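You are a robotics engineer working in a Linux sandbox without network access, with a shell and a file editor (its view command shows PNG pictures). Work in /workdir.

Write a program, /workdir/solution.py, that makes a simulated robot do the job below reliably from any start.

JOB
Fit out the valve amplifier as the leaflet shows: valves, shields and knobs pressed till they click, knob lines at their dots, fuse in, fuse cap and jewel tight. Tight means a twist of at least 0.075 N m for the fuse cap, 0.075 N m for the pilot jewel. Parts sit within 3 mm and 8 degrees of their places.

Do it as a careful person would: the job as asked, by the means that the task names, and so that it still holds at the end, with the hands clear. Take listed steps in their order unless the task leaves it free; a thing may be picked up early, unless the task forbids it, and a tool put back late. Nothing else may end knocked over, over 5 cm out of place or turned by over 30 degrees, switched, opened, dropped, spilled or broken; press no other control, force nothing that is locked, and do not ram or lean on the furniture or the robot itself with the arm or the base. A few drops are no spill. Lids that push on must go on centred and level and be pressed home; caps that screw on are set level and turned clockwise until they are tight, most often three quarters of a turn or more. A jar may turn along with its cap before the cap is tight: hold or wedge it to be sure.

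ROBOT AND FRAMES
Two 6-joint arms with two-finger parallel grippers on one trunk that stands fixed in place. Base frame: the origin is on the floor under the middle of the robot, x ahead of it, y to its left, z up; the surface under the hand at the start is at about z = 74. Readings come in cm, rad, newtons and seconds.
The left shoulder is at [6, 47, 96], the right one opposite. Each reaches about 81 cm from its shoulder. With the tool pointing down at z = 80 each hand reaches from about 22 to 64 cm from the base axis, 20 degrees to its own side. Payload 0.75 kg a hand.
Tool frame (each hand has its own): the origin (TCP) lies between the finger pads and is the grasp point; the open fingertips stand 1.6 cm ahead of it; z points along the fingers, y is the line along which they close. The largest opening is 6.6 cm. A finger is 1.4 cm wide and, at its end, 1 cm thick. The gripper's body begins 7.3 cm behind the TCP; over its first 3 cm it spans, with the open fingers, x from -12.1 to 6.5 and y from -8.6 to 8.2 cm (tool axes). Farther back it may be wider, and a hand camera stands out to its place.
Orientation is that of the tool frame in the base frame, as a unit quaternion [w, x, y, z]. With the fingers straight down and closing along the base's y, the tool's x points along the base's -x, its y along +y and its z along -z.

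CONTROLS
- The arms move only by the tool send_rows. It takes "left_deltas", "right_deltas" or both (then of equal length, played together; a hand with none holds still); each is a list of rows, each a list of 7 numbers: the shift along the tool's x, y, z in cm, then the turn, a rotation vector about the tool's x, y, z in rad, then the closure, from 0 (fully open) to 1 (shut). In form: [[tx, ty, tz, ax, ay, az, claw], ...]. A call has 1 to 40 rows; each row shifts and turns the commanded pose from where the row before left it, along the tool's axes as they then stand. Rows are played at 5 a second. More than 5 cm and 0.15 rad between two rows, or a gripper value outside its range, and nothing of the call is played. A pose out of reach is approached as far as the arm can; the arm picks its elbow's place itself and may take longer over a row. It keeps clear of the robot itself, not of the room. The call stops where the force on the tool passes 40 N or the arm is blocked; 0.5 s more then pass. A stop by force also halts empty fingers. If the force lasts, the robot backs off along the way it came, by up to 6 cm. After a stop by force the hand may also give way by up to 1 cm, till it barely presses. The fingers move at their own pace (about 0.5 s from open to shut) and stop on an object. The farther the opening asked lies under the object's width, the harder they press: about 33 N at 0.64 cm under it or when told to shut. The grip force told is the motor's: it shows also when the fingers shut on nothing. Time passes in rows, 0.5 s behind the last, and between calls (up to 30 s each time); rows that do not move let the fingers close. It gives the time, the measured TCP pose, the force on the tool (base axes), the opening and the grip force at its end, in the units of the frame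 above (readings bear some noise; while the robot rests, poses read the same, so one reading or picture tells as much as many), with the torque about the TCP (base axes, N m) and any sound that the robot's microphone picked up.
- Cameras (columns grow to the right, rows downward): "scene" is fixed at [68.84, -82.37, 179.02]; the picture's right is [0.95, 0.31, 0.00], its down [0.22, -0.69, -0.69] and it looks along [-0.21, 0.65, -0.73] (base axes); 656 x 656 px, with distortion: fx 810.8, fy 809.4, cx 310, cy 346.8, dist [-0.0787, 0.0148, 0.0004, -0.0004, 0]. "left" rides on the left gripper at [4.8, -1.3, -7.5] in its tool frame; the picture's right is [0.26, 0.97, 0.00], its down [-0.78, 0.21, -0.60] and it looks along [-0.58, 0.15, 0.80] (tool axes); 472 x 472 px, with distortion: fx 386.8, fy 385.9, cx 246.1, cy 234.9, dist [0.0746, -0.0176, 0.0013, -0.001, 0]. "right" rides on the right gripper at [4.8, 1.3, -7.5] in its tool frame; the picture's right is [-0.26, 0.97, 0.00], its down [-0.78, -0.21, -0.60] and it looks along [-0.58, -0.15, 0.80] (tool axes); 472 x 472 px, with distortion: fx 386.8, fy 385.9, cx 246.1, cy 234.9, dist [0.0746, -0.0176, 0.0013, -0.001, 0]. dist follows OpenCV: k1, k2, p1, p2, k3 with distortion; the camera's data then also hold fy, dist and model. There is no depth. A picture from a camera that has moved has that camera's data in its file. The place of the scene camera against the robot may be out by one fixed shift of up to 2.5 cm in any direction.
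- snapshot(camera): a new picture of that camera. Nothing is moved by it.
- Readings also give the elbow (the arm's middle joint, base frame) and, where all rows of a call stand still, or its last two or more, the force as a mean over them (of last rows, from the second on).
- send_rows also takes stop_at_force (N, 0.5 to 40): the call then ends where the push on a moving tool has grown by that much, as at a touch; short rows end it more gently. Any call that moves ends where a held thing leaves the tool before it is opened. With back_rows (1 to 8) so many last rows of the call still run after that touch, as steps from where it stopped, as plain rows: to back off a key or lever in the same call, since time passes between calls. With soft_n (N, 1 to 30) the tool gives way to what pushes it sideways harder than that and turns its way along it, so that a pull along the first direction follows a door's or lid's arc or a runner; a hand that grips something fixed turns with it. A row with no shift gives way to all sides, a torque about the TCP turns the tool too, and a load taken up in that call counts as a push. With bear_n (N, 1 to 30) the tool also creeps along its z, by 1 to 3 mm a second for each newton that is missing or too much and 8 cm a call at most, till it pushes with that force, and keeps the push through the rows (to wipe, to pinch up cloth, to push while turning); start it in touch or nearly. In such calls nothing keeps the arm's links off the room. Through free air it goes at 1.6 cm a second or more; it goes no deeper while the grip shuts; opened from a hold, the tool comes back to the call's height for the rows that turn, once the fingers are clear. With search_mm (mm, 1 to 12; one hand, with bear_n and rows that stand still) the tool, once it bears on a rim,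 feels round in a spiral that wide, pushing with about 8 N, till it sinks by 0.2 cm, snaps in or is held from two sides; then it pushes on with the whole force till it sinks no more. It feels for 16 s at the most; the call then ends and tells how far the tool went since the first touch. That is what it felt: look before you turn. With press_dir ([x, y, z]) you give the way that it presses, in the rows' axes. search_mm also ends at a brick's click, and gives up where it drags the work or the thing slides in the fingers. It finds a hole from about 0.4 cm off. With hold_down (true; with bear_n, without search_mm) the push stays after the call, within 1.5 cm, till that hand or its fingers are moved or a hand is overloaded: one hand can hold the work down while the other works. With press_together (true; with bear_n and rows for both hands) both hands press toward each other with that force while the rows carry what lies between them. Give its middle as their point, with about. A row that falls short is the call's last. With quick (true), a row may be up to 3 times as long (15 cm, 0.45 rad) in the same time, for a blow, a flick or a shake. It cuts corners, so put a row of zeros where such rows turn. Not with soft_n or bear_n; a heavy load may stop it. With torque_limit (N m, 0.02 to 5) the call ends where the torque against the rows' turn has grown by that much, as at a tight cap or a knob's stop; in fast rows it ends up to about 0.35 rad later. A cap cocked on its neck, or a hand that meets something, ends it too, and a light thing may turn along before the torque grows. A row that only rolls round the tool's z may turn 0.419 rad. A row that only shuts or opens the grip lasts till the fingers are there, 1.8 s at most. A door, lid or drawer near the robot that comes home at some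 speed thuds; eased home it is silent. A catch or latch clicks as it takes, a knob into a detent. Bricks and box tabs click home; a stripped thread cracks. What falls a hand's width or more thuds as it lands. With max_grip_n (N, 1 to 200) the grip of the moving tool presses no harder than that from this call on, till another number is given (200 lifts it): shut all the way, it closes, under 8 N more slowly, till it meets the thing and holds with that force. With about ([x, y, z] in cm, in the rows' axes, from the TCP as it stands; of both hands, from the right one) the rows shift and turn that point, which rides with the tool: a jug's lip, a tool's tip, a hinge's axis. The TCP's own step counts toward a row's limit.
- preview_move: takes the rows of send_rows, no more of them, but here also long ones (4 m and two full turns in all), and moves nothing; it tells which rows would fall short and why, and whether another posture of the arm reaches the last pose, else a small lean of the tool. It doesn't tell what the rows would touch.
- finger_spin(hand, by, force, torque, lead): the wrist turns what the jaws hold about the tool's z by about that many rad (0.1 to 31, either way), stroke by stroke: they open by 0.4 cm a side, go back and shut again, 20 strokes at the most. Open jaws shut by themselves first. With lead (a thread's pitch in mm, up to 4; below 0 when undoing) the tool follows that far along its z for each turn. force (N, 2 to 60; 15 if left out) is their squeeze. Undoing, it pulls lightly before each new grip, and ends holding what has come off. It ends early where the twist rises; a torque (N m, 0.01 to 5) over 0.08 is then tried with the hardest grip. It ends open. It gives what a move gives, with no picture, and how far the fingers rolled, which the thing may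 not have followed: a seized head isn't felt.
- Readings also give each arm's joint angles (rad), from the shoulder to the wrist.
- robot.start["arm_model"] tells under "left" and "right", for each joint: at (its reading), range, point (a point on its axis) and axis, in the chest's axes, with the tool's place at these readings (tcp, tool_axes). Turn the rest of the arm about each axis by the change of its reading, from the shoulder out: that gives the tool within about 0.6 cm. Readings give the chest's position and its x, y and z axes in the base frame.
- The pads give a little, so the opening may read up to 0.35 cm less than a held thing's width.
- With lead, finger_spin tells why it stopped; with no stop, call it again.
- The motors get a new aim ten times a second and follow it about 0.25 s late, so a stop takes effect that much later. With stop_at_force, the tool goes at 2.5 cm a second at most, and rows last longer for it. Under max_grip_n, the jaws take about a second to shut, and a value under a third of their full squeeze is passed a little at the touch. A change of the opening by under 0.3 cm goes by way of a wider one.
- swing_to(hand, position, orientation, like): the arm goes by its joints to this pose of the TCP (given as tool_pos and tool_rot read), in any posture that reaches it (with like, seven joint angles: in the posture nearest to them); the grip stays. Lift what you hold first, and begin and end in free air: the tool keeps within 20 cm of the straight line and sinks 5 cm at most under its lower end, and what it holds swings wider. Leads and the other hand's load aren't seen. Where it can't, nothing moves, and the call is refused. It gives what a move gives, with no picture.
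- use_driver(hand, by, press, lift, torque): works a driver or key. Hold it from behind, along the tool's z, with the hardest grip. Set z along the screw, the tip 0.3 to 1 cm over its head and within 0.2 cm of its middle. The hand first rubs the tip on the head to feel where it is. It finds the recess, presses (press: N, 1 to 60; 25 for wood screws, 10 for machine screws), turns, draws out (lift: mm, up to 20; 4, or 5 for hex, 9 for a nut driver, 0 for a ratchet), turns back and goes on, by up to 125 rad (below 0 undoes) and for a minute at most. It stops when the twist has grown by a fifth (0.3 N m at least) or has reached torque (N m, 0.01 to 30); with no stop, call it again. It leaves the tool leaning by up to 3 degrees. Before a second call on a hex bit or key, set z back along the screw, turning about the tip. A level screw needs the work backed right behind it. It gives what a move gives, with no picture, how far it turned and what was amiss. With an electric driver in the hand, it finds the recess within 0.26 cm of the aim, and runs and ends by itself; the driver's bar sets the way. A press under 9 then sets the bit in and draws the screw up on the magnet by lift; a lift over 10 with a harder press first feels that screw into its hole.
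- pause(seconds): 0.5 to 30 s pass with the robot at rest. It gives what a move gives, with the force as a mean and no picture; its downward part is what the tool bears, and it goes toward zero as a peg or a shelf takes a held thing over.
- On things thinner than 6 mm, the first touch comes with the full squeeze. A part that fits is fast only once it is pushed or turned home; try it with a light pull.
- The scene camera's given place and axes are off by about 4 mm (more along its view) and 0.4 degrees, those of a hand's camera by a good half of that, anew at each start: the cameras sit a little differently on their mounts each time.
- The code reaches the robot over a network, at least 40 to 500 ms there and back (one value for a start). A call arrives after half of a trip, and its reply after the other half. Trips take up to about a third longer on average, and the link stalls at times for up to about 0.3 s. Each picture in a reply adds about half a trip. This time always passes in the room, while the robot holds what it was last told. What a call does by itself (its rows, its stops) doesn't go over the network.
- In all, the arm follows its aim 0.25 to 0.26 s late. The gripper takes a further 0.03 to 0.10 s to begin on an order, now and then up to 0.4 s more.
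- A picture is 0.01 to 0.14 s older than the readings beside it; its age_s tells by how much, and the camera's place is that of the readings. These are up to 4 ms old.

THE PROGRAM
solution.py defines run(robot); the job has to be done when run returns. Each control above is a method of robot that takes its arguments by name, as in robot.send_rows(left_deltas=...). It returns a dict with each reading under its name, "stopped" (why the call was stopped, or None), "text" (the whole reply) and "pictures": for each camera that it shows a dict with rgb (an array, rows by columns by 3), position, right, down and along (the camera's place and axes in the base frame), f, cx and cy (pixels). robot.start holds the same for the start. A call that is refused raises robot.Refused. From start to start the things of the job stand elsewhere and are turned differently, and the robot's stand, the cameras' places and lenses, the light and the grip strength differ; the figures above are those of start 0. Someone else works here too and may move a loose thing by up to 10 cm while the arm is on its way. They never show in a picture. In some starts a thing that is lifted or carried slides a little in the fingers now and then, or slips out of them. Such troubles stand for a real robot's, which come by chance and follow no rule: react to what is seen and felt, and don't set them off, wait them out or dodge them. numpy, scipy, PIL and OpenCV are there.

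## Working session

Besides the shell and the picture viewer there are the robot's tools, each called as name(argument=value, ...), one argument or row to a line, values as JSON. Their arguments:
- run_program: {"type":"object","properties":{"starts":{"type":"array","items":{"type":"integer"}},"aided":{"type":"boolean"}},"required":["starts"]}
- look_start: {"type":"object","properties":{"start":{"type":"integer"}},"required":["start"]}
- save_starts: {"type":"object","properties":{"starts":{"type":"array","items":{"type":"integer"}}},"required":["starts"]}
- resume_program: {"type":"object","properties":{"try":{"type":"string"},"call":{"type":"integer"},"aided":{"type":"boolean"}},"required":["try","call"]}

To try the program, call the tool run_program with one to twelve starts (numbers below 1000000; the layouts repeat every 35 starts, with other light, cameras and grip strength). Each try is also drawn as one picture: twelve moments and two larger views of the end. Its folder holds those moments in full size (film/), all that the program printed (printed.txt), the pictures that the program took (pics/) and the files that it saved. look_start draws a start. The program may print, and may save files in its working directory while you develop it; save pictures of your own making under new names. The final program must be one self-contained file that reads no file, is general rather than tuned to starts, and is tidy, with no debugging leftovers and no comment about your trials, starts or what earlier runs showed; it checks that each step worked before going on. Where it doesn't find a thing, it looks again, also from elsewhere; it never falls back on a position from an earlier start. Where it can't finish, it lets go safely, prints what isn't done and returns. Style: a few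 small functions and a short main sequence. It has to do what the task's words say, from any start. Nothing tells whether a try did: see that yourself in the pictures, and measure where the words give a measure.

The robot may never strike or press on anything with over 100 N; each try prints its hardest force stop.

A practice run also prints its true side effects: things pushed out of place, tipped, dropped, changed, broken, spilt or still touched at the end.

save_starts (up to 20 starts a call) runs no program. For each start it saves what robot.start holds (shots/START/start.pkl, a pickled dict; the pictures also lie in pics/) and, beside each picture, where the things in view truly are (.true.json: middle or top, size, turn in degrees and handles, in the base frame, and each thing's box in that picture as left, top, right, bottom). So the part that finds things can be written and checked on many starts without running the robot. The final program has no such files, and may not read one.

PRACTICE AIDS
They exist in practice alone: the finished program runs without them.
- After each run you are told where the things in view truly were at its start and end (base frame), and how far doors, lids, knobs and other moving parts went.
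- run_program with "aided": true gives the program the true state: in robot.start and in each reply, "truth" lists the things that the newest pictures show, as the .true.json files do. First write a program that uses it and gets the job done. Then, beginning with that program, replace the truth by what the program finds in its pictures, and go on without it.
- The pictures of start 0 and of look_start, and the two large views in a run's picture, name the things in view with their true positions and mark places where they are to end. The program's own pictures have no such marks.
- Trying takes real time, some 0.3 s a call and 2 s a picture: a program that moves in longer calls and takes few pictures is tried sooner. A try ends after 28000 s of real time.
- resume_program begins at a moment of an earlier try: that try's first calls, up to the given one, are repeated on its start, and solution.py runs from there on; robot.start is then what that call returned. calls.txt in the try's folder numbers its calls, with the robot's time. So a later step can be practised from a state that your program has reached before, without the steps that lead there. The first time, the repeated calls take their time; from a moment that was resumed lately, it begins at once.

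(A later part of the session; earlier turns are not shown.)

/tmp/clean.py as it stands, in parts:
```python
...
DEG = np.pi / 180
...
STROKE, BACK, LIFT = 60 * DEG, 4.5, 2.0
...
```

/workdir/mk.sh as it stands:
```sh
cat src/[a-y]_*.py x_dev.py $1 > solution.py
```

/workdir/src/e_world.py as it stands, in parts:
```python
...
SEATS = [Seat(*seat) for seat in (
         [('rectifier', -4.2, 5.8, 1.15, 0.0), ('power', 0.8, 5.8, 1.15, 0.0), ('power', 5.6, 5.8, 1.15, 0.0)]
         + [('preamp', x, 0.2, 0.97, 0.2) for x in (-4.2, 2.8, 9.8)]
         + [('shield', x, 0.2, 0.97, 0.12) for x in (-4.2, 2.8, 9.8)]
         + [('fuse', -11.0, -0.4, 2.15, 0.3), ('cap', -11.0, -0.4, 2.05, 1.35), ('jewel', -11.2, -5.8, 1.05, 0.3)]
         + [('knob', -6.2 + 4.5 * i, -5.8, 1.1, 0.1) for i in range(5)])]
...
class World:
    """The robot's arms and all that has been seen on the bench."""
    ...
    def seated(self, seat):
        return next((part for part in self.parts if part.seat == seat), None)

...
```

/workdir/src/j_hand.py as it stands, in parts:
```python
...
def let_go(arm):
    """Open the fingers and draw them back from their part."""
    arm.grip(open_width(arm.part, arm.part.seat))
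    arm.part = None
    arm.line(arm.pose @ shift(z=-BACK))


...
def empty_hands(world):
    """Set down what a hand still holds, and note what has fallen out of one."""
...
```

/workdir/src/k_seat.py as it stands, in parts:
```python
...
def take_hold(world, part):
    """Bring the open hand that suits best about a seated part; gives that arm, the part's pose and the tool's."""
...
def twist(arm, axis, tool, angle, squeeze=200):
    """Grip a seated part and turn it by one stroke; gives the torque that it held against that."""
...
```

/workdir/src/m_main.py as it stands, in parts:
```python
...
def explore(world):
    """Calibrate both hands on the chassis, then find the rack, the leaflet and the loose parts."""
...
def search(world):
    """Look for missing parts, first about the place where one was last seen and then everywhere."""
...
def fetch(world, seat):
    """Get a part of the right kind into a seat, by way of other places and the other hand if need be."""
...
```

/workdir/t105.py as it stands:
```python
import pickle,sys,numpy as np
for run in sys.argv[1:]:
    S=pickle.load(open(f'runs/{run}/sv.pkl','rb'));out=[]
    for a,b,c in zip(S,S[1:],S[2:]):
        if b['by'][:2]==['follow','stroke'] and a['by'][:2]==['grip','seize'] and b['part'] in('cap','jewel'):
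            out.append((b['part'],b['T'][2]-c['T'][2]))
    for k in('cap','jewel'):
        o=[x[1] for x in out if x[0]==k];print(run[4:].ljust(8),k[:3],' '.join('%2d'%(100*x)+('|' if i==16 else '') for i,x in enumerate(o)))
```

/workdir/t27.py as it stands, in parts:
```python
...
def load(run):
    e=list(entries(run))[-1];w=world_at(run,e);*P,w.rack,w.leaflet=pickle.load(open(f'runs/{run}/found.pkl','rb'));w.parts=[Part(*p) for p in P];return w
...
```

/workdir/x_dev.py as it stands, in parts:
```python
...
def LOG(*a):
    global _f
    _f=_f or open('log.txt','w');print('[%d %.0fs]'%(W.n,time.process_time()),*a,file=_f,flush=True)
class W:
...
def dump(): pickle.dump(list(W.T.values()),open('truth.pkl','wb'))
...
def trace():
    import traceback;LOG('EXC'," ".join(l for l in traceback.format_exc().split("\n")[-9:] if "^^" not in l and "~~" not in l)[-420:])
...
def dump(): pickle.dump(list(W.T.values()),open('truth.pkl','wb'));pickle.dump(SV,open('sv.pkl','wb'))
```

```bash
cd /workdir && cat src/i_plan.py && cat src/c_arm.py
```

```text
# ---------------------------------------------------------------- choosing grasps

GRIP_HEIGHTS = {'rectifier': (2.2, 4.2, 5.2, 6.3, 7.6), 'power': (2.2, 4.2, 5.2, 6.2), 'preamp': (3.0, 3.9),
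                'shield': (3.4, 4.4, 5.3), 'fuse': (2.65,), 'cap': (1.25,), 'jewel': (0.9,), 'knob': (1.15,)}
SLANTS, ANGLES = np.arange(-180, 180, 7.5) * DEG, np.arange(0, 360, 15) * DEG
YAWS, SKEWS = turn('z', ANGLES), np.array([0, -20, 20, -40, 40]) * DEG
STROKE, BACK, LIFT = 60 * DEG, 4.5, 2.0
ROLL = 2.5  # a hand that turns a part keeps its last joint within this, well short of its stop
SQUAT = ('knob',)  # these fall onto their feet when let go leaning


def open_width(part, seated=False):
    return part.shape.thickness + (1.5 if part.kind in TURNED else 0.5 if seated and part.kind in BIG else 1.0)


def all_holds(kind):
    """A part's pose in the tool frame, for each way to hold it across its axis."""
    height, slant = grid(GRIP_HEIGHTS[kind], SLANTS).T
    return PAD @ turn('y', slant - np.pi) @ shift(z=-height)


def approaches(world, part, pose, holds):
    """Tool poses for each hold at each yaw about the part's axis, and how unwelcome they are.

    A fallen part may be met a little too high, to spare the fingertips, or askew: the fingers swing it into line."""
    tools = pose @ YAWS @ inv(holds)[:, None]
    if pose[2, 2] > 0.5:
        return tools, np.zeros(tools.shape[:2])
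    tips = hand_points(open_width(part))[0][:36]
    skews = SKEWS if pose is part.pose and part.lying and part.kind in BIG else [0.0]
    lowest = (tools[..., 2, :3] @ tips.T + tools[..., 2, 3:]).min(-1)
    rise = np.clip(support(world, pose[None, :3, 3]) + 0.2 - lowest, 0, 0.35 - 0.25 * pose[2, 2] + 0.2 * (part.kind == 'fuse'))
    pads = shift(*np.moveaxis((tools @ PAD)[..., :3, 3], -1, 0))
    return (np.hstack([shift(z=rise) @ pads @ turn('z', skew) @ inv(pads) @ tools for skew in skews]),
            np.hstack([3 * rise + 6 * abs(skew) for skew in skews]))


def likeness(tools, other):
    """How nearly tool poses put the fingers as another does, from 0 to 1."""
    turned = 2 - abs(tools[..., :3, 1] @ other[:3, 1]) - tools[..., :3, 2] @ other[:3, 2]
    return np.exp(-8 * turned - (norm((tools - other)[..., :3, 3], axis=-1) / 8) ** 2)


def grasp_costs(world, arm, part, pose, holds, exact=True, seated=False):
    """The cost of each approach to a part at a pose; exact minds all obstacles rather than the table alone."""
    (tools, cost), opening = approaches(world, part, pose, holds), open_width(part, seated)
    tilt = np.arccos(np.clip(-tools[..., 2, 2], -1, 1))
    delicate = seated * (1.0 + (part.kind == 'shield'))
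    cost += np.where(tilt < 85 * DEG, (1 + delicate) * tilt ** 2, np.inf)
    cost += sum(2.5 * likeness(tools, failure) for failure in world.failures)
    for height in (0.0, LIFT + seated * (5.0 if part.kind == 'shield' else 0.5)):
        cost[cost < np.inf] += strain(arm.joints(shift(z=height) @ tools[cost < np.inf])) / 2
    (points, need), able = hand_points(opening), cost < np.inf
    tools = tools[able]
    room = (tools[:, 2, :3] @ points.T + tools[:, 2, 3:] - TABLE - need).min(-1)
    room[room < 0] = -9

    def room_on(way, room):
        for height, back in way:
            poses, room = shift(z=height) @ tools[room > -0.3] @ shift(z=-back), room.copy()
            room[room > -0.3] = np.minimum(room[room > -0.3], world.slack(poses, opening, part))
        return room

    if exact:
        room = room_on([(0, 0), (0, 2), (0, BACK), (LIFT, 0)], room)
        upward = room_on([(4.5, 0), (8, 0), (4, BACK)], room)
        room = np.maximum(upward, room_on([(LIFT, 2), (LIFT, 5), (0, 9)], np.where(upward < 0.3, room - 0.1, -9)))
    cost[able] += np.where(room > -0.3, 5 * np.maximum(0.6 - room, 0) ** 2 + 25 * np.maximum(-room, 0), np.inf)
    if seated and part.kind in SCREWED:
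        q = arm.joints(tools)
        cost[able] += np.where(abs(q[:, 5]) < ROLL, 10 * np.maximum(0.55 - q[:, 4], 0), np.inf)
        cost = maximum_filter1d(cost, 5, mode='wrap')
    height = (inv(holds) @ PAD)[:, None, 2, 3]
    end_on = abs(holds[:, None, :3, 2] @ unit(arm.rig.eye(arm.hand)[:3, 3])) > 0.95  # the camera can't tell its lean
    return cost + 0.08 * delicate ** 2 * height + 1.5 * (part.kind in BIG) * (height < 3) + 2 * (part.kind == 'shield') * end_on


def relay_poses(world, part):
    """Free places, some way apart, where a part could be stood or laid between two grasps."""
    spots, poses = bench(world, 1.0), []
    solids = world.furniture() + [other.solid for other in world.parts if other is not part]
    away = norm(spots - shoulder('right'), axis=1)
    spots, away = spots[away < 80], away[away < 80]
    for tilt, yaw in [(0, 0)] + [(90, yaw) for yaw in np.arange(0, 360, 30) * DEG]:
        rest = resting(part.kind, tilt, yaw)
        axis = spots[:, None] + place(rest, np.linspace([0, 0, 0], [0, 0, part.shape.height], 4)) * [1, 1, 0]
        rim = (axis[:, :, None] + 2.0 * YAWS[::4, :3, 0]).reshape(len(spots), -1, 3)
        room = np.minimum(clearance(solids, axis + UP, 6.0).min(1) - part.shape.radius,
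                          table_margin(world, axis).min(1) - 1)
        room[(support(world, rim) != spots[:, 2:]).any(1) | (hole_distance(world, axis).min(1) < 2.4)] = -9
        for _ in range(12 if tilt == 0 else 5):
            best = np.where(room > 1.0, room - 0.1 * np.maximum(away - 62, 0), -9).argmax()
            if room[best] > 1.0:
                poses.append(shift(*spots[best]) @ rest)
            room[norm(spots - spots[best], axis=1) < 5] = -9
    return poses


def cheapest_route(world, part, stops):
    """Cost and first leg (arm, hold, next stop) of the best chain of grasps from the first stop to the second."""
    holds, arms, known = all_holds(part.kind), list(world.arms.values()), set()
    takes = np.array([[grasp_costs(world, arm, part, pose, holds, False, i == 1).min(-1) for arm in arms]
                      for i, pose in enumerate(stops)])
    may_lean = np.array([part.kind in SQUAT and i > 1 and pose[2, 2] > 0.5 for i, pose in enumerate(stops)])
    while True:
        puts = np.where(may_lean[:, None, None], np.minimum(takes, minimum_filter1d(takes, 9, mode='wrap') + 1), takes)
        legs = (takes[:, None] + puts).reshape(len(stops), len(stops), -1)
        total, after = dijkstra(legs.min(-1).T + 2.5, indices=1, return_predecessors=True)
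        if total[0] == np.inf:
            return np.inf, None, None, None
        route = [0]
        while route[-1] != 1:
            route.append(after[route[-1]])
        ways = [divmod(legs[a, b].argmin(), len(holds)) for a, b in zip(route, route[1:])]
        unsure = {(stop, hand) for i, (hand, _) in enumerate(ways) for stop in route[i:i + 2]} - known
        if not unsure:
            LOG('route',round(total[0],1),'>'.join('%s%d/%.1f%s'%(arms[h].hand[0],round(-180+7.5*(w%48)),GRIP_HEIGHTS[part.kind][w//48],'L'*int(abs(stops[b][2,2])<.5)) for (h,w),b in zip(ways,route[1:])))  #DBG
            return total[0], arms[ways[0][0]], holds[ways[0][1]], None if route[1] == 1 else stops[route[1]]
        for stop, hand in unsure:
            takes[stop, hand] = grasp_costs(world, arms[hand], part, stops[stop], holds, True, stop == 1).min(-1)
        known |= unsure


def plan(world, part, seat):
    """The cost of getting a part to a seat, and the arm, the hold and the goal (None: the seat) of its next move."""
    route = cheapest_route(world, part, [part.pose, world.seat(seat)])
    if route[0] > 7:
        route = cheapest_route(world, part, [part.pose, world.seat(seat)] + relay_poses(world, part))
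    return route


def best_grasp(world, arm, part, pose, hold, seated=False, liking=0.0):
    """The tool's pose, in the frame of a part at a pose, that suits the hand best."""
    cost = grasp_costs(world, arm, part, pose, hold[None], True, seated)[0] + liking
    if cost.min() == np.inf:
        raise Trouble(f'the hand finds no room at the {part.kind}')
    return inv(pose) @ approaches(world, part, pose, hold[None])[0][0, cost.argmin()]


def off_line(angle):
    """The cost of putting a knob on so far turned from its dot."""
    return 2.0 * (abs(wrap(angle)) > 0.1) + 0.5 * abs(wrap(angle))


def knob_hold(world, arm, part, seat):
    """The hold, and the liking for each yaw of it, that bring a standing knob to its seat with the line at the dot."""
    holds = all_holds(part.kind)
    liking = grasp_costs(world, arm, part, world.seat(seat), holds, True, True)[:, None]
    liking = (liking + off_line(ANGLES - ANGLES[:, None])).min(-1)
    best = (grasp_costs(world, arm, part, part.pose, holds) + liking).min(1).argmin()
    return holds[best], liking[best]


def pick_costs(world, part):
    return np.array([grasp_costs(world, arm, part, part.pose, all_holds(part.kind)) for arm in world.arms.values()])


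def blocker(world, part):
    """The loose part that keeps the hands from a good grasp of another, if there is one."""
    bare, others = copy(world), [other for other in world.parts if other is not part and not other.seat]
    bare.parts = [other for other in world.parts if other not in others]
    costs = pick_costs(bare, part)
    if not pick_costs(world, part).min() > costs.min() + 4:
        return None
    _, hold, yaw = np.unravel_index(costs.argmin(), costs.shape)
    tool = approaches(world, part, part.pose, all_holds(part.kind))[0][hold, yaw]
    points = place(shift(z=np.arange(4) * 2) @ tool, hand_points(open_width(part))[0])
    return min(others, key=lambda other: clearance([other.solid], points).min())


def plan_aside(world, part, keep_clear):
    """The arm, the hold and the place for moving a part well away from a point, if that can be done."""
    stops = [pose for pose in relay_poses(world, part) if norm(pose[:3, 3] - keep_clear) > 20]
    holds, options = all_holds(part.kind), []
    for arm, takes in zip(world.arms.values(), pick_costs(world, part).min(-1)):
        for stop in [pose for pose in stops if (pose[2, 2] < 0.5) == part.lying][:8]:
            costs = takes + grasp_costs(world, arm, part, stop, holds).min(-1)
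            options.append((costs.min(), -len(options), arm, holds[costs.argmin()], stop))
    return min(options)[2:] if options and min(options)[0] < 12 else None


# ---------------------------------------------------------------- arms

class Arm:
    """One arm, steered by its joints, with the lag that friction and weight cause in each of them made up for."""
    SAG, SAG_BY_REACH = np.array([[0, -27, -3, -1, -2, 0], [0, -24, 10, 0, 0, 0]]) / 1000
    SLACK, SLACK_BY_REACH = np.array([[2.3, 20, 7.5, 2.5, 4, 2], [0, 7, 0, 0, 0, 0]]) / 1000
    DOUBT = np.array([1.5, 6, 4, 2, 2.5, 2]) / 1000
    STIFFNESS = np.array([43, 265, 227, 10, 37, 10.4])  # N m a rad
    SHARES = np.array([0.02, 0.1, 0.003, 1, 1, 0.3])
    SUPPLE = STIFFNESS < 100
    LEEWAY = 0.3  # how much of the margin about things a way may use up; more is allowed to an arm that finds no way

    def __init__(self, robot, rig, hand):
        self.robot, self.rig, self.hand = robot, rig, hand
        self.claw, self.sag, self.part, self.hold, self.views = 0.0, self.SAG, None, None, []
        self.heard, self.clicks, self.leeway = '', 0, self.LEEWAY
        self.note(robot.start)
        self.take_charge()

    def note(self, reply):
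        self.reply, self.q = reply, inverse(self.hand, read_pose(reply, self.hand))
        self.opening, sound = reply[self.hand + '_opening'], str(reply.get('heard', ''))
        self.heard += sound
        self.clicks += sound.count('snap') - sound.count('pop')

    @property
    def pose(self):
        return self.rig.tool(self.hand, self.q)

    @property
    def holding(self):
        return self.part is not None and self.part.shape.thickness - 0.33 < self.opening < 2 * self.part.shape.radius + 0.3

    @property
    def clicked(self):
        """Whether a part was heard to snap in, and not to pop out again since."""
        return self.heard.rfind('snap') > self.heard.rfind('pop')

    def joints(self, pose):
        return inverse(self.hand, pose) - self.rig.offsets(self.hand)[:6]

    def miss(self, pose):
        """The way from the tip, which is the foot of a held part or else between the pads, to its place at a pose."""
        return ((pose - self.pose) @ self.tip)[:3, 3]

    @property
    def tip(self):
        return PAD if self.part is None or self.part.seat else self.hold

    def levers(self, point):
        """How a point that rides with the tool moves with each joint."""
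        places = (forward(self.hand, self.q + np.r_[np.zeros((1, 6)), np.eye(6) * 1e-5]) @ point)[:, :3, 3]
        return (places[1:] - places[0]).T / 1e-5

    def lag(self, q, way):
        """How far the aim must lead each joint while that rises (way 1), rests (0) or falls (-1)."""
        reach = np.sin(q[1] + ELBOW_SET) - 0.7
        return self.sag + self.SAG_BY_REACH * reach + way * (self.SLACK + self.SLACK_BY_REACH * reach)

    def take_charge(self):
        """Order the arm to where it is, so that its aim is known again after the robot has changed it."""
        self.aim, self.adrift, self.played = np.clip(self.q + self.lag(self.q, 0), JOINT_MIN, JOINT_MAX), True, 0
        pose = forward(self.hand, self.aim)
        with suppress(self.robot.Refused):
            self.note(self.robot.swing_to(
                hand=self.hand, position=pose[:3, 3].tolist(), like=np.insert(self.aim, 2, 0).tolist(),
                orientation=np.roll(Rotation.from_matrix(pose[:3, :3]).as_quat(), 1).tolist()))
            self.adrift = bool(self.reply['stopped'])
        LOG('charge REFUSED') if self.adrift else 0  #DBG

    def refresh(self):
        """Take charge anew before fine work, since the robot's aim strays over many rows."""
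        if self.played > 90:
            self.take_charge()

    def send(self, aims, rest=1, **options):
        """Play joint aims, one a row where they lie close enough; False if the robot stopped short."""
        aims = [self.aim, *(np.clip(aim, JOINT_MIN, JOINT_MAX) for aim in aims)]
        poses = forward(self.hand, np.array(aims[:1] + [q for a, b in zip(aims, aims[1:]) for q in self.rows(a, b, 4.2)]))
        rows = [[*map(float, gap(a, b)), self.claw] for a, b in zip(poses, poses[1:])]
        rows, stopped = rows + [[0.0] * 6 + [self.claw]] * rest, False
        self.played += len(rows)
        while rows and not stopped:
            self.note(self.robot.send_rows(**{self.hand + '_deltas': rows[:40]}, **options))
            rows, stopped = rows[40:], bool(self.reply['stopped'])
            self.adrift |= stopped or 'out of reach' in self.reply['text']
        self.aim = aims[-1]
        if self.adrift:
            self.take_charge()
        return not stopped and abs(aims[-1] - self.q).max() < 0.3

    def rows(self, start, goal, pace):
        poses = forward(self.hand, np.linspace(start, goal, 5))
        size = np.array([gap(a, b) for a, b in zip(poses, poses[1:])]) * 4
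        count = 1 + int(max(norm(size[:, :3], axis=1).max() / pace, norm(size[:, 3:], axis=1).max() / 0.13))
        return list(np.linspace(start, goal, count + 1)[1:])

    def follow(self, path, pace=3.0, free=True, rest=1):
        """Go through joint postures at pace cm a row, taking up the slack of a joint before it reverses."""
        aims, at, aim, run = [self.aim], self.q, self.aim, np.zeros(6)
        for q in path:
            way = np.sign(q - at) * (abs(q - at) > 6e-4)
            lag = np.where(way, self.lag(q, way), aim - at)
            if abs(at + lag - aim).max() > 0.012:
                aims.append(aim + 0.85 * (at + lag - aim))
            aims += self.rows(aims[-1], q + lag, pace)
            at, aim, run = q, q + lag, np.where(run * way > 0, run, 0) + q - at
        easing = [aims[-2] + (aim - aims[-2]) * share for share in (0.55, 0.82, 0.95)] if rest else []
        done = self.send(aims[1:-1] + easing + [aim], rest)
        if done and free and rest and np.allclose(self.aim, aim):
            surprise = np.clip(aim - self.q - self.lag(self.q, way), -2 * self.DOUBT, 2 * self.DOUBT)
            self.sag = np.clip(self.sag + 0.5 * surprise * (abs(run * way) > 3 * self.DOUBT),
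                               self.SAG - 3.5 * self.DOUBT, self.SAG + 3.5 * self.DOUBT)
        return done

    def line(self, pose, pace=1.2):
        """Move the tool straight to a pose."""
        start, way = self.pose, gap(self.pose, pose)
        count = 1 + int(norm(way[:3]) / 1.5 + norm(way[3:]) / 0.15)
        return self.follow([self.joints(start @ step(way * (i + 1) / count)) for i in range(count)], pace)

    def nudge(self, way):
        """Shift the tip a little, sideways by the wrist, which has the least slack; False if that was stopped."""
        levers, lead = self.levers(self.tip), self.aim - self.q
        shares = self.SHARES * [1, not 0 < way[2] < 0.15, 1, 1, 1, 1]
        want = shares * (np.linalg.solve(levers * shares @ levers.T + np.diag([5, 5, 5 + 999 * (not shares[1])]), way) @ levers)
        sense = np.sign(want) * (abs(want) > 0.0004)
        edge = self.lag(self.q, sense)
        lead = sense * np.maximum(sense * lead, sense * edge - self.DOUBT / 2) + (sense == 0) * (0.7 * lead + 0.3 * edge)
        lead = np.clip(lead, self.lag(self.q, -1) - 2.5 * self.DOUBT, self.lag(self.q, 1) + 2.5 * self.DOUBT)
        return self.send([self.q + lead + want * share for share in (0.4, 0.7, 0.85)])

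    def settle(self, pose, tolerance=0.1, tries=4):
        """Creep up on a pose close by; tells how far off the tip remains."""
        for _ in range(tries):
            way = self.miss(pose)
            if norm(way * [1, 1, 0.5]) < tolerance:
                break
            if not (self.line(pose) if norm(way) > 0.6 else self.nudge(way)):
                return np.inf
        return norm(self.miss(pose))

    def reach(self, pose, tolerance=0.1, pace=1.2):
        """Go straight toward a pose and creep the last bit; tells how far off the pads remain."""
        self.refresh()
        way = gap(pose, self.pose)
        far = max(norm(way[:3]), 10 * norm(way[3:]))
        if far > 0.8 and not self.line(pose @ step(way * 0.2 / far), pace):
            return np.inf
        return self.settle(pose, tolerance)

    def grip(self, width=0.0, **options):
        self.claw = float(np.clip(1 - width / 6.6, 0, 1))
        self.send([], 2, **options)

    def push(self, force):
        """What to add to a joint aim so that the fingertips push down with a force."""
        return -self.levers(PAD)[2] / 100 * force / self.STIFFNESS

    def look(self, wide=False):
        picture = self.robot.snapshot(camera=self.hand)['pictures'][self.hand]
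        view = self.rig.view(self.hand, picture, self.opening)
        self.rig.learn(view, wide)
        note_picture(self, picture, view)  #DBG
        self.views = self.views[-2:] + [view]
        return view
```

```bash
cd /workdir && export OMP_NUM_THREADS=1; cat > t110.py <<'E'
import pickle,sys,numpy as np
np.set_printoptions(precision=2,suppress=True,linewidth=200)
for run in sys.argv[1:]:
    S=pickle.load(open(f'runs/{run}/sv.pkl','rb'))
    if run==sys.argv[1]: print(S[0].keys())
    idx=[i for i in range(1,len(S)-1) if S[i]['by'][:2]==['follow','stroke'] and S[i-1]['by'][:2]==['grip','seize'] and S[i]['part']=='jewel']
    print(run)
    for i in idx[14:]:
        a,b=S[i-1],S[i]
        print({k:(np.round(v,2) if isinstance(v,(np.ndarray,list,float)) and k!='by' else v) for k,v in b.items() if k in('T','F','open','opening','stopped','o','heard')}, [a.get(k) for k in('open','opening','o')])
E
python t110.py 055_start113 055_start117 055_start120 055_start125 | cut -c1-250; grep -n "sv\b\|W.sv" x_dev.py | head
```

```text
dict_keys(['n', 'h', 'q0', 'a0', 'aims', 'q', 'ok', 'rest', 'by', 'part', 'F', 'T', 'goal', 't', 'J', 'P', 'R'])
055_start113
{'F': array([ 7. ,  3.6, 10.2]), 'T': array([-0.21,  0.15,  0.03])} [None, None, None]
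{'F': array([11.7,  6.3, 12.4]), 'T': array([-0.09,  0.36,  0.  ])} [None, None, None]
{'F': array([12.9,  7.8,  6.6]), 'T': array([-0.15,  0.27,  0.03])} [None, None, None]
{'F': array([ 6.1,  3.8, -1. ]), 'T': array([-0.22,  0.18,  0.02])} [None, None, None]
{'F': array([ 7.7,  2.8, -3.4]), 'T': array([-0.16,  0.05,  0.13])} [None, None, None]
{'F': array([11.5,  4.3, -0.9]), 'T': array([-0.16,  0.27,  0.11])} [None, None, None]
{'F': array([-1.4, -1.6, -2.6]), 'T': array([ 0.17, -0.26,  0.01])} [None, None, None]
{'F': array([-8.2, -8.3,  2.4]), 'T': array([ 0.4 , -0.23,  0.24])} [None, None, None]
{'F': array([ -9.8, -11.3,   4.2]), 'T': array([ 0.4 , -0.15,  0.29])} [None, None, None]
{'F': array([-7.7, -8.6,  3.5]), 'T': array([ 0.26, -0.22,  0.32])} [None, None, None]
055_start117
{'F': array([ 9. ,  6.3, 10. ]), 'T': array([-0.19,  0.21,  0.08])} [None, None, None]
{'F': array([-0.2,  0.2,  9.2]), 'T': array([ 0.05, -0.11,  0.01])} [None, None, None]
{'F': array([8.2, 6.1, 8.3]), 'T': array([-0.14,  0.24,  0.2 ])} [None, None, None]
{'F': array([10.1,  6.5,  0.9]), 'T': array([-0.17,  0.3 ,  0.  ])} [None, None, None]
{'F': array([-7.1, -2.5, -0.7]), 'T': array([ 0.46, -0.39,  0.16])} [None, None, None]
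{'F': array([10.3,  7.1, -0.7]), 'T': array([-0.23,  0.22,  0.05])} [None, None, None]
{'F': array([ -9.5, -10.4,   2.6]), 'T': array([ 0.25, -0.28,  0.27])} [None, None, None]
{'F': array([-11.2, -11.1,   3.3]), 'T': array([ 0.26, -0.26,  0.33])} [None, None, None]
{'F': array([-10.6, -10.8,   2.1]), 'T': array([ 0.33, -0.3 ,  0.29])} [None, None, None]
{'F': array([-10.7, -10.9,   1.1]), 'T': array([ 0.43, -0.13,  0.28])} [None, None, None]
055_start120
{'F': array([13.4, 12.2, 11.3]), 'T': array([-0.17,  0.32, -0.02])} [None, None, None]
{'F': array([4.8, 4.3, 9.7]), 'T': array([-0.06,  0.18,  0.01])} [None, None, None]
{'F': array([12.6, 12.2, -0.1]), 'T': array([-0.13,  0.04,  0.2 ])} [None, None, None]
{'F': array([ 0.9, -2.4,  4.9]), 'T': array([ 0.44, -0.21,  0.12])} [None, None, None]
{'F': array([12.2, 11.7,  9.9]), 'T': array([-0.15,  0.17,  0.15])} [None, None, None]
{'F': array([-7.5, -8.3, -2.7]), 'T': array([ 0.34, -0.2 ,  0.01])} [None, None, None]
{'F': array([-2.9, -1.1, -0.4]), 'T': array([ 0.43, -0.35,  0.03])} [None, None, None]
{'F': array([ 4.3, -3.5, -4.9]), 'T': array([ 0.17, -0.22,  0.09])} [None, None, None]
{'F': array([ -8. , -13.9,   4.8]), 'T': array([ 0.35, -0.24,  0.41])} [None, None, None]
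{'F': array([ -7. , -14.4,   4. ]), 'T': array([ 0.33, -0.28,  0.38])} [None, None, None]
055_start125
{'F': array([-4.1, -2.2, 11.4]), 'T': array([-0.13,  0.28,  0.06])} [None, None, None]
{'F': array([-17.7,  -8.7,   7.1]), 'T': array([ 0.03, -0.39,  0.07])} [None, None, None]
{'F': array([-3.6, -2.5,  6.9]), 'T': array([-0.14,  0.25,  0.19])} [None, None, None]
{'F': array([-7.9, -4.6, -2.6]), 'T': array([ 0.25, -0.32, -0.02])} [None, None, None]
{'F': array([-4.8, -1.5, -2.8]), 'T': array([ 0.24, -0.34, -0.01])} [None, None, None]
{'F': array([-3.9, -1.8, -2.5]), 'T': array([ 0.23, -0.26,  0.01])} [None, None, None]
{'F': array([-6.3, -7.7,  4.1]), 'T': array([ 0.28, -0.33,  0.4 ])} [None, None, None]
{'F': array([-2.1, -4.3,  4.2]), 'T': array([ 0.24, -0.09,  0.34])} [None, None, None]
{'F': array([-8. , -4.6,  3.5]), 'T': array([ 0.28, -0.19,  0.28])} [None, None, None]
{'F': array([-9.1, -5.3,  2.4]), 'T': array([ 0.37, -0.38,  0.37])} [None, None, None]
72:def dump(): pickle.dump(list(W.T.values()),open('truth.pkl','wb'));pickle.dump(SV,open('sv.pkl','wb'))
```

```bash
cd /workdir && cat x_dev.py | sed -n 1,110p | cut -c1-220; grep -n "PAD\b" src/a_geom.py src/b_rig.py src/e_world.py | head; grep -n "def hand_points" -A22 src/*.py | cut -c1-200
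```

```text
import pickle,time,os,sys
np.set_printoptions(linewidth=220,suppress=True,precision=2)
_f=None
def LOG(*a):
    global _f
    _f=_f or open('log.txt','w');print('[%d %.0fs]'%(W.n,time.process_time()),*a,file=_f,flush=True)
class W:
    tw=[];n=0;T={};pics=0;last=None;world=None
    def __init__(s,r): s.r=r;s.start=r.start;s.Refused=r.Refused;s.note(r.start);pickle.dump(r.start,open('start.pkl','wb'))
    def note(s,r):
        if r.get('truth'): W.last=r['truth']
        for t in r.get('truth',[]): W.T[(t['name'],tuple(t['centre']))]=t
    def __getattr__(s,k):
        f=getattr(s.r,k)
        def g(**kw):
            r=f(**kw);W.n+=1;s.note(r)
            if r.get('stopped') and 'torque grew' not in r['stopped']: LOG('STOP',r['stopped'][:200])
            for l in r.get('text','').split('\n'):
                if 'out of reach' in l: LOG('SHORT',sys._getframe(2).f_code.co_name,sys._getframe(3).f_code.co_name,l[l.find('(row'):][:110])
            if r.get('heard'): LOG('HEARD',r['heard'])
            return r
        return g
def note_picture(a,picture,view,tag=''):
    w=W.world
    with open('pics%d.pk'%(W.pics//80),'ab') as f: pickle.dump(dict(tag=tag,h=a.hand,pic={**picture,'rgb':cv2.imencode('.png',picture['rgb'])[1]},pose=view.pose,q=view.q,x=a.rig.x.copy(),eye=view.eye,opening=a.opening,tr
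        held=a.part and (a.part.kind,a.hold),parts=[(p.kind,p.pose,p.seat and tuple(p.seat)) for p in w.parts],rack=w.rack,table=w.table,leaflet=w.leaflet),f)
    LOG('pic',W.pics,a.hand,view.pose[:3,3].round(0),a.q.round(1),view.labels,getattr(view,'shot',np.zeros(0)).round(1));W.pics+=1
def truth(name,near=None):
    c=[t for t in W.T.values() if name in t['name']]
    return min(c,key=lambda t:norm(np.array(t['centre'][:2])-near[:2])) if near is not None else c
def now(name,near):
    c=[t for t in W.last or [] if name in t['name']]
    return min(c,key=lambda t:norm(np.array(t['centre'])-near)) if c else None
def dump(): pickle.dump(list(W.T.values()),open('truth.pkl','wb'))
NAME={'rectifier':'rectifier','power':'power valve','preamp':'preamp','shield':'shield','fuse':'glass fuse','cap':'fuse cap','jewel':'jewel','knob':'knob'}
def to_true(world):
    ch=truth('chassis')
    return shift(*ch[0]['centre'])@turn('z',ch[0]['yaw']*DEG)@inv(world.rig.chassis()) if ch else np.eye(4)
def miss(world,part,pose=None,local=False):
    pose=to_true(world)@(part.pose if pose is None else pose);m=(pose@shift(z=part.shape.height/2))[:3,3];t=now(NAME[part.kind],m)
    if not t or norm(m-t['centre'])>2: return None
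    e=(m-t['centre'])*10
    return 'e%.0f,%.0f,%.0f'%tuple(pose[:3,:3].T@e if local else e)+' t%.0f/%s'%(np.arccos(pose[2,2].clip(-1,1))/DEG,t.get('tilt'))
def save_state(world,name):
    pickle.dump(dict(x=world.rig.x,spread=world.rig.spread,mount=world.rig.mount,rack=world.rack,table=world.table,leaflet=world.leaflet,parts=[(p.kind,p.pose,p.seat and tuple(p.seat)) for p in world.parts],T=W.T,
        arms={h:(a.sag,a.aim,a.claw) for h,a in world.arms.items()}),open(name+'x'*os.path.exists(name+'.ck')+'.ck','wb'));LOG('CHECKPOINT',name)
def load_state(world,f):
    d=pickle.load(open(f,'rb'));r=world.rig;r.x,r.spread,r.mount,world.rack,world.leaflet=d['x'],d['spread'],d['mount'],d['rack'],d['leaflet'];W.T.update(d['T']);world.table=d.get('table',world.rack)
    for k,p,s,*t in d['parts']: world.parts.append(Part(k,p));world.parts[-1].seat=Seat(*s) if s else None;world.parts[-1].score=0;world.parts[-1].done=bool(s)
    for h,a in world.arms.items(): 
        sag,_,a.claw=d['arms'][h]
        if sag.ndim==1: a.sag=sag
def trace():
    import traceback;LOG('EXC'," ".join(l for l in traceback.format_exc().split("\n")[-9:] if "^^" not in l and "~~" not in l)[-420:])
def resumed(robot,run,name):
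    robot=W(robot);here=robot.start;robot.start=pickle.load(open(f'/workdir/runs/{run}/start.pkl','rb'));pickle.dump(robot.start,open('start.pkl','wb'));tc=Arm.take_charge;Arm.take_charge=lambda s:0;W.world=world=World(r
    for a in world.arms.values(): a.note(here);a.heard='';a.take_charge()
    load_state(world,f'/workdir/runs/{run}/{name}.ck');world.arms['right'].clicks+=unlatched(world);return world
def true_yaw(part):
    t,ch=now('knob',part.middle),now('chassis',part.middle)
    return 'true %d'%((t['yaw']-ch['yaw']+180)%360-180) if t and ch and norm(t['centre']-part.middle)<2 else ''
SV=[]
_send=Arm.send
def send(self,aims,rest=1,**o):
    import sys
    q0,a0=self.q,self.aim;r=_send(self,aims,rest,**o);f=sys._getframe(1)
    SV.append(dict(n=W.n,h=self.hand,q0=q0,a0=a0,aims=np.array(aims),q=self.q,ok=r,rest=rest,by=[f.f_code.co_name,f.f_back.f_code.co_name,f.f_back.f_back.f_code.co_name],part=self.part and self.part.kind,F=self.reply[sel
    return r
Arm.send=send
def dump(): pickle.dump(list(W.T.values()),open('truth.pkl','wb'));pickle.dump(SV,open('sv.pkl','wb'))
src/a_geom.py:109:PAD = shift(0.37, 0, 1.0)
src/a_geom.py:121:def hand_points(opening):
src/a_geom.py-122-    """Points that outline the gripper, and the room that each of them needs."""
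src/a_geom.py-123-    z, across, out, side = grid([1.68, 1.0, 0.2, -0.8, -2, -3.2, -4.5, -6], [0, 0.5, 1], [0, 1], [-1, 1]).T
src/a_geom.py-124-    x0, x1, y0, y1 = finger_section(z)
src/a_geom.py-125-    points = np.r_[np.c_[x0 + across * (x1 - x0), side * (opening / 2 + y0 + out * (y1 - y0)), z], BODY]
src/a_geom.py-126-    return points, np.interp(points[:, 2], [-8, -3, 1.68], [0.5, 0.3, 0.1])
src/a_geom.py-127-
src/a_geom.py-128-
src/a_geom.py-129-def in_fingers(points, opening, margin):
src/a_geom.py-130-    x, y, z = np.moveaxis(points, -1, 0)
src/a_geom.py-131-    (x0, x1, y0, y1), y = finger_section(z), abs(y) - opening / 2
src/a_geom.py-132-    return (z < 1.68 + margin) & (x > x0 - margin) & (x < x1 + margin) & (y > y0 - margin / 3) & (y < y1 + margin)
```

```bash
cd /workdir && export OMP_NUM_THREADS=1; cat > t111.py <<'E'
import pickle,sys,numpy as np
np.set_printoptions(precision=2,suppress=True,linewidth=200)
for run in sys.argv[1:]:
    S=pickle.load(open(f'runs/{run}/sv.pkl','rb'))
    idx=[i for i in range(1,len(S)-1) if S[i]['by'][:2]==['follow','stroke'] and S[i-1]['by'][:2]==['grip','seize'] and S[i]['part']=='jewel']
    print(run)
    for i in idx[14:]:
        a,b=S[i-1],S[i]
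        print(b['n'],b['ok'],'P before',np.round(a['P'],2),'after',np.round(b['P'],2),'T',b['T'],'F',b['F'])
E
python t111.py 055_start113 055_start117 055_start125 | cut -c1-250; sed -n 1,3p runs/055_start113/calls.txt | cut -c1-300
```

```text
055_start113
1085 True P before [ 47.54 -17.88  81.77] after [ 47.86 -18.19  81.74] T [-0.21, 0.15, 0.03] F [7.0, 3.6, 10.2]
1091 True P before [ 47.5  -17.87  81.8 ] after [ 47.86 -18.2   81.74] T [-0.09, 0.36, 0.0] F [11.7, 6.3, 12.4]
1096 True P before [ 47.52 -17.91  81.77] after [ 48.11 -18.14  81.72] T [-0.15, 0.27, 0.03] F [12.9, 7.8, 6.6]
1103 False P before [ 47.53 -17.79  81.66] after [ 48.65 -17.54  81.87] T [-0.22, 0.18, 0.02] F [6.1, 3.8, -1.0]
1126 True P before [ 47.66 -18.79  81.74] after [ 47.23 -19.49  81.68] T [-0.16, 0.05, 0.13] F [7.7, 2.8, -3.4]
1130 True P before [ 47.61 -18.75  81.85] after [ 47.29 -19.7   81.76] T [-0.16, 0.27, 0.11] F [11.5, 4.3, -0.9]
1157 False P before [ 47.75 -18.5   81.71] after [ 48.25 -19.9   81.72] T [0.17, -0.26, 0.01] F [-1.4, -1.6, -2.6]
1176 True P before [ 47.16 -18.24  81.74] after [ 47.33 -18.31  81.88] T [0.4, -0.23, 0.24] F [-8.2, -8.3, 2.4]
1181 True P before [ 47.18 -18.21  81.77] after [ 47.43 -18.34  81.94] T [0.4, -0.15, 0.29] F [-9.8, -11.3, 4.2]
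1185 True P before [ 47.19 -18.21  81.78] after [ 47.31 -18.28  81.93] T [0.26, -0.22, 0.32] F [-7.7, -8.6, 3.5]
055_start117
1329 True P before [ 50.51 -12.15  81.85] after [ 50.8  -12.4   81.81] T [-0.19, 0.21, 0.08] F [9.0, 6.3, 10.0]
1336 True P before [ 50.5  -12.12  81.87] after [ 50.83 -12.39  81.85] T [0.05, -0.11, 0.01] F [-0.2, 0.2, 9.2]
1342 True P before [ 50.45 -12.22  82.  ] after [ 50.74 -12.42  81.78] T [-0.14, 0.24, 0.2] F [8.2, 6.1, 8.3]
1349 False P before [ 50.52 -12.04  81.93] after [ 51.88 -12.34  82.04] T [-0.17, 0.3, 0.0] F [10.1, 6.5, 0.9]
1368 True P before [ 49.76 -12.43  81.97] after [ 50.39 -11.56  81.96] T [0.46, -0.39, 0.16] F [-7.1, -2.5, -0.7]
1388 False P before [ 50.63 -12.98  81.84] after [ 51.03 -14.39  81.65] T [-0.23, 0.22, 0.05] F [10.3, 7.1, -0.7]
1409 True P before [ 50.22 -13.25  82.22] after [ 49.67 -12.94  81.63] T [0.25, -0.28, 0.27] F [-9.5, -10.4, 2.6]
1413 True P before [ 50.23 -13.23  82.34] after [ 49.72 -12.99  81.66] T [0.26, -0.26, 0.33] F [-11.2, -11.1, 3.3]
1417 True P before [ 50.25 -13.24  82.35] after [ 49.73 -12.99  81.67] T [0.33, -0.3, 0.29] F [-10.6, -10.8, 2.1]
1422 True P before [ 50.24 -13.27  82.14] after [ 49.65 -12.94  81.53] T [0.43, -0.13, 0.28] F [-10.7, -10.9, 1.1]
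055_start125
1077 True P before [ 47.77 -22.36  81.94] after [ 48.13 -22.67  81.88] T [-0.13, 0.28, 0.06] F [-4.1, -2.2, 11.4]
1081 True P before [ 47.78 -22.34  81.95] after [ 48.13 -22.66  81.9 ] T [0.03, -0.39, 0.07] F [-17.7, -8.7, 7.1]
1089 True P before [ 47.77 -22.32  81.76] after [ 48.14 -22.64  81.72] T [-0.14, 0.25, 0.19] F [-3.6, -2.5, 6.9]
1096 False P before [ 47.79 -22.28  81.85] after [ 49.09 -22.43  82.  ] T [0.25, -0.32, -0.02] F [-7.9, -4.6, -2.6]
1115 False P before [ 47.11 -22.67  81.99] after [ 47.55 -21.47  82.06] T [0.24, -0.34, -0.01] F [-4.8, -1.5, -2.8]
1137 False P before [ 47.78 -23.27  81.86] after [ 48.09 -24.73  81.82] T [0.23, -0.26, 0.01] F [-3.9, -1.8, -2.5]
1158 True P before [ 47.55 -23.05  81.94] after [ 47.75 -23.45  81.88] T [0.28, -0.33, 0.4] F [-6.3, -7.7, 4.1]
1163 True P before [ 47.57 -23.07  81.93] after [ 47.74 -23.44  81.98] T [0.24, -0.09, 0.34] F [-2.1, -4.3, 4.2]
1167 True P before [ 47.45 -23.11  81.86] after [ 47.35 -23.24  81.79] T [0.28, -0.19, 0.28] F [-8.0, -4.6, 3.5]
1174 True P before [ 47.57 -23.07  81.78] after [ 47.36 -23.24  81.84] T [0.37, -0.38, 0.37] F [-9.1, -5.3, 2.4]
1 0.8 s swing_to
2 1.5 s swing_to
3 4.7 s send_rows
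```

```bash
cd /workdir && cat e24.py e15.py; cat src/e_world.py | sed -n 1,60p | cut -c1-170; diff src_bak6/k_seat.py src/k_seat.py | cut -c1-200; python t105.py $(cd runs; ls -d 053_* 055_*) | grep cap | cut -c1-140; grep -a "===== 0\|found" runs/055_start113/log.txt | cut -c1-150
```

```text
_run=run
def run(robot):
    robot=W(robot);W.world=world=World(robot);m=Counter();all_=list(SEATS)
    G=globals();ow=G['work_on']
    def wo(world,seat):
        if all_.index(seat)>0: raise KeyError('enough')
        ow(world,seat)
    G['work_on']=wo
    try: fit_out(world,m)
    except Exception: trace()
    finally: dump()
_run=run
def run(robot):
    robot=W(robot)
    try: _run(robot);LOG('END',len(open_seats(W.world)))
    except Exception: trace()
    finally: dump()


# ---------------------------------------------------------------- what stands where

# Seats on the chassis in the leaflet's order, with the height of the rim and that of the seated part's foot.
Seat = namedtuple('Seat', 'kind x y rim foot')
SEATS = [Seat(*seat) for seat in (
         [('rectifier', -4.2, 5.8, 1.15, 0.0), ('power', 0.8, 5.8, 1.15, 0.0), ('power', 5.6, 5.8, 1.15, 0.0)]
         + [('preamp', x, 0.2, 0.97, 0.2) for x in (-4.2, 2.8, 9.8)]
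         + [('shield', x, 0.2, 0.97, 0.12) for x in (-4.2, 2.8, 9.8)]
         + [('fuse', -11.0, -0.4, 2.15, 0.3), ('cap', -11.0, -0.4, 2.05, 1.35), ('jewel', -11.2, -5.8, 1.05, 0.3)]
         + [('knob', -6.2 + 4.5 * i, -5.8, 1.1, 0.1) for i in range(5)])]
BIG, SCREWED, TURNED = ('rectifier', 'power'), ('cap', 'jewel'), ('cap', 'jewel', 'knob')
# Holes in the rack: kind, the x of each, their y and their depth.
RACK_HOLES = [(kind, (-5.65, 0, 5.65), y, depth) for kind, y, depth in
              [('rectifier', 12, 1.1), ('power', 12, 1.1), ('preamp', 2.4, 0.7)]] + [('fuse', (0,), -2.4, 1.2)]
SOCKET_RADIUS = {'rectifier': 1.6, 'power': 1.6, 'preamp': 1.15, 'fuse': 0.65, 'jewel': 0.7, 'knob': 0.3}


class Part:
    def __init__(self, kind, pose):
        self.kind, self.pose, self.seat, self.done = kind, pose, None, False
        self.tries, self.torques = 0, []

    @property
    def shape(self):
        return SHAPES[self.kind]

    @property
    def middle(self):
        return (self.pose @ shift(z=self.shape.height / 2))[:3, 3]

    @property
    def lying(self):
        return abs(self.pose[2, 2]) < 0.5

    @property
    def solid(self):
        return cylinder(self.pose, self.shape.radius, self.shape.height)


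def box(frame, low, high, rounded=False):
    return inv(frame @ shift(*np.add(low, high) / 2)), np.subtract(high, low) / 2, rounded


def cylinder(frame, radius, height):
    return box(frame, [-radius, -radius, 0], [radius, radius, height], True)


def clearance(solids, points, reach=3.0):
    """Distance of points from the nearest solid, negative inside, and at most reach."""
    flat = np.float32(points).reshape(-1, 3)
    least = np.full(len(flat), reach, np.float32)
    if len(flat):
        low, high, flat = flat.min(0), flat.max(0), np.ascontiguousarray(flat.T)
        for into, half, rounded in solids:
            if (abs(into[:3] @ [*(low + high) / 2, 1]) < abs(into[:3, :3]) @ (high - low) / 2 + half + reach).all():
                x, y, z = np.float32(into[:3, :3]) @ flat + np.float32(into[:3, 3:])
                a, b, c = np.float32(half)
                side = np.sqrt(x * x + y * y) - a if rounded else np.maximum(abs(x) - a, abs(y) - b)
8c8
< THREAD, TIGHT = 17, 0.17  # full strokes that a thread is long; a torque, in N m, that is beyond the joints' friction
---
> THREAD, TIGHT = 17, 0.17  # strokes that a thread is long; a torque, in N m, that is beyond the joints' friction
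53c53
<     scale = 1.8 if seat.kind in BIG else 1.0  # a wide chamfer allows wide steps
---
>     scale, count = (1.8, 7) if seat.kind in BIG else (1.0, 18)  # a wide chamfer allows few and wide steps
55c55
<     for k in range(18):
---
>     for k in range(count):
156c156
<     return len(torques) >= THREAD + 6 and np.mean(torques[-6:]) > min(np.median(torques[:THREAD - 2]) + 0.06, TIGHT)
---
>     return len(torques) >= THREAD + 4 and np.mean(torques[-4:]) > min(np.median(torques[:THREAD - 2]) + 0.06, TIGHT)
160c160
<     """Screw a cap down in long strokes, then in short ones till it is tight."""
---
>     """Screw a cap down, stroke by stroke, till it is tight."""
162,163c162,163
<     for _ in range(max(THREAD - len(part.torques), 0) + 16):
<         part.torques.append(twist(arm, axis, tool, -STROKE if len(part.torques) < THREAD else -STROKE / 2))
---
>     for _ in range(max(THREAD - len(part.torques), 0) + 10):
>         part.torques.append(twist(arm, axis, tool, -STROKE))
start103 cap 10  0  6 13 -2  0 -6  0  3  6 -2 -3 -3  0  1  0 31| 26 26 26 27 25 25
start71  cap -6 12 -6 10  7 18  9  1  5  7  2  8  3  5 16  0  0| 14 18  7 18 17 13
start75  cap  5  7  5  5  0  3  3 13 -4  1 15 16 -2  5 10  2 42| 26 28 22 36 27 24
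start77  cap 
start81  cap  9 25  8 14 10  9 13 10  7 15  9 10 11 12 30 12 43| 37 38 44 44 30 38
start84  cap  9 11 14  9 17 16 17 14  3  3 12 12 12  7 11 10 50| 22 13 32 26 26 18
start86  cap  3 25 18  1  9 16  6 18  0 13  8 -19  3 12 14  3 26| 26 39 40 28 27 32
start88  cap  0  0  1  4  9 -3  6  6 -2  0  6 -4 -1  2 -11 -11 40| 21 40 35 40 21 25
start90  cap 
start94  cap 32  3  3  7 10  4 36  3 43 10 32 36  0  1  6 12 30| 26 46 47 35 48 60
start98  cap -8 13  7 13 10  9 14 13 12 17 12 18 11 16 12 14 23| 24 23 18 20 21 24
start99  cap  7 15 23 36 11  4  4  3  4  5 20 22 10  1  2 12 17| 26 32 36 26  9 56
start107 cap -9 -3  5 -1 -7 17  3 -4 -7 -3  8 -3  5 -13  3 -5 12| 45 38 31 44
start108 cap 18 -4  3 18  7 -6 12  5  3 10  0  8  3 20  9  3 47| 32 44 44 40
start112 cap 15 18 17 14 17 10 11 13 11 12 15 15 19 17 11 16 38| 31 30 30 35
start113 cap  2  3  1  1 -5 11  4 10  3  5 12 16 -3  6  3 15 17| 29 23 31 31
start115 cap 11 -15  7  0 -3  3  0  1  0 -3  1  4  8  0  9 10 10| 35 38 40 41
start117 cap  6  6  0  9  2  3  5  3 17  7  3 -1  6 -7  6  6 34| 32 30 33 36
start120 cap  4  0  0 -6  0 24 18  1 -3 10  8 26  8 10  7 -3 52| 32 25 29 34
start124 cap  4 17 21 25  3  1  6 -9 14 16  0  7 10  0 12 24 27| 28 19 27 27
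start125 cap 15 15 12 22 13  5 15 22 12 20 25 24 20 16 13 13 19| 39 40 33 41
start126 cap 26 18  6 12 20 -17 -3  9 26 26  3  6  7 17 -2 19 51| 57 60 60 71
start131 cap  0 27 12  1  8  3 27  7 12 -5  5  4 -9 34 -6  0 57| 35 32 60 32
start136 cap 21 14 20  9 17 18 16 15 40  7 18 26 43  8 23 25 28| 41 38  0 19
[60 19s] found {} [('pow', 0.4), ('rec', 0.33), ('shi', 0.3), ('kno', 0.29)]
[60 19s] ===== 0 rectifier
```

```bash
cd /workdir && cp -r src src_bak7 && cat > e25.py <<'E'
_run=run
def run(robot):
    robot=W(robot);W.world=world=World(robot);m=Counter()
    G=globals();ow=G['work_on'];ah=G['all_holds'];seat=SEATS[11]
    def only(t):
        def f(kind):
            h=ah(kind);return h[abs(np.arccos(np.clip(-h[:,2,2],-1,1))/DEG-t)<2]
        return f
    def ti(world,part):
        G['all_holds']=only(15);arm,axis,tool=take_hold(world,part);G['all_holds']=ah
        for _ in range(17): twist(arm,axis,tool,-STROKE)
        LOG('twists',*W.tw);W.tw=[]
        for t,angles in((15,(45,60,30)),(0,(30,45))):
            if t!=15:
                let_go(arm);G['all_holds']=only(t);arm,axis,tool=take_hold(world,part);G['all_holds']=ah
            for a in angles:
                for _ in range(5): twist(arm,axis,tool,-a*DEG)
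                LOG('twists',t,a,*W.tw);W.tw=[]
        let_go(arm)
    G['tighten']=ti
    try:
        explore(world)
        for _ in range(4):
            try:
                fetch(world,seat);break
            except Trouble as e:
                LOG('TROUBLE',e);empty_hands(world);search(world)
        ti(world,world.seated(seat))
    except Exception: LOG('twists',*W.tw);trace()
    finally: dump()
E
export OMP_NUM_THREADS=1; sh mk.sh e25.py; timeout 200 python mock.py 1 >/dev/null; grep -av "pic\|  f" /tmp/mock/log.txt | tail -12 | cut -c1-200
```

```text
[71 4s] hold 0.60/0.60 [ 0.  0. -0.] None L9
[74 5s] hold 0.60/0.60 [ 0.  0. -0.] None L9
[84 5s] peck 0 -0,-0,0 
[86 5s] pull 0.74
[93 5s] take right 15 y90 9 [ 0. -0. -0.]
[169 6s] twists 60:30/0/-3 60:30/0/-3 60:30/0/-3 60:30/0/-3 60:30/0/-3 60:30/0/-3 60:30/0/-3 60:30/0/-3 60:30/0/-3 60:30/0/-3 60:30/0/-3 60:30/0/-3 60:30/0/-3 60:30/0/-3 60:30/0/-3 60:30/0/-3 60:30/0/
[190 6s] twists 15 45 45:30/0/-3 45:30/0/-3 45:30/0/-3 45:30/0/-3 45:30/0/-3
[212 6s] twists 15 60 60:30/0/-3 60:30/0/-3 60:30/0/-3 60:30/0/-3 60:30/0/-3
[233 6s] twists 15 30 30:30/0/-3 30:30/0/-3 30:30/0/-3 30:30/0/-3 30:30/0/-3
[239 6s] take right 0 y90 9 [-0. -0. -0.]
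[263 6s] twists 0 30 30:30/0/-3 30:30/0/-3 30:30/0/-3 30:30/0/-3 30:30/0/-3
[284 7s] twists 0 45 45:30/0/-3 45:30/0/-3 45:30/0/-3 45:30/0/-3 45:30/0/-3
```

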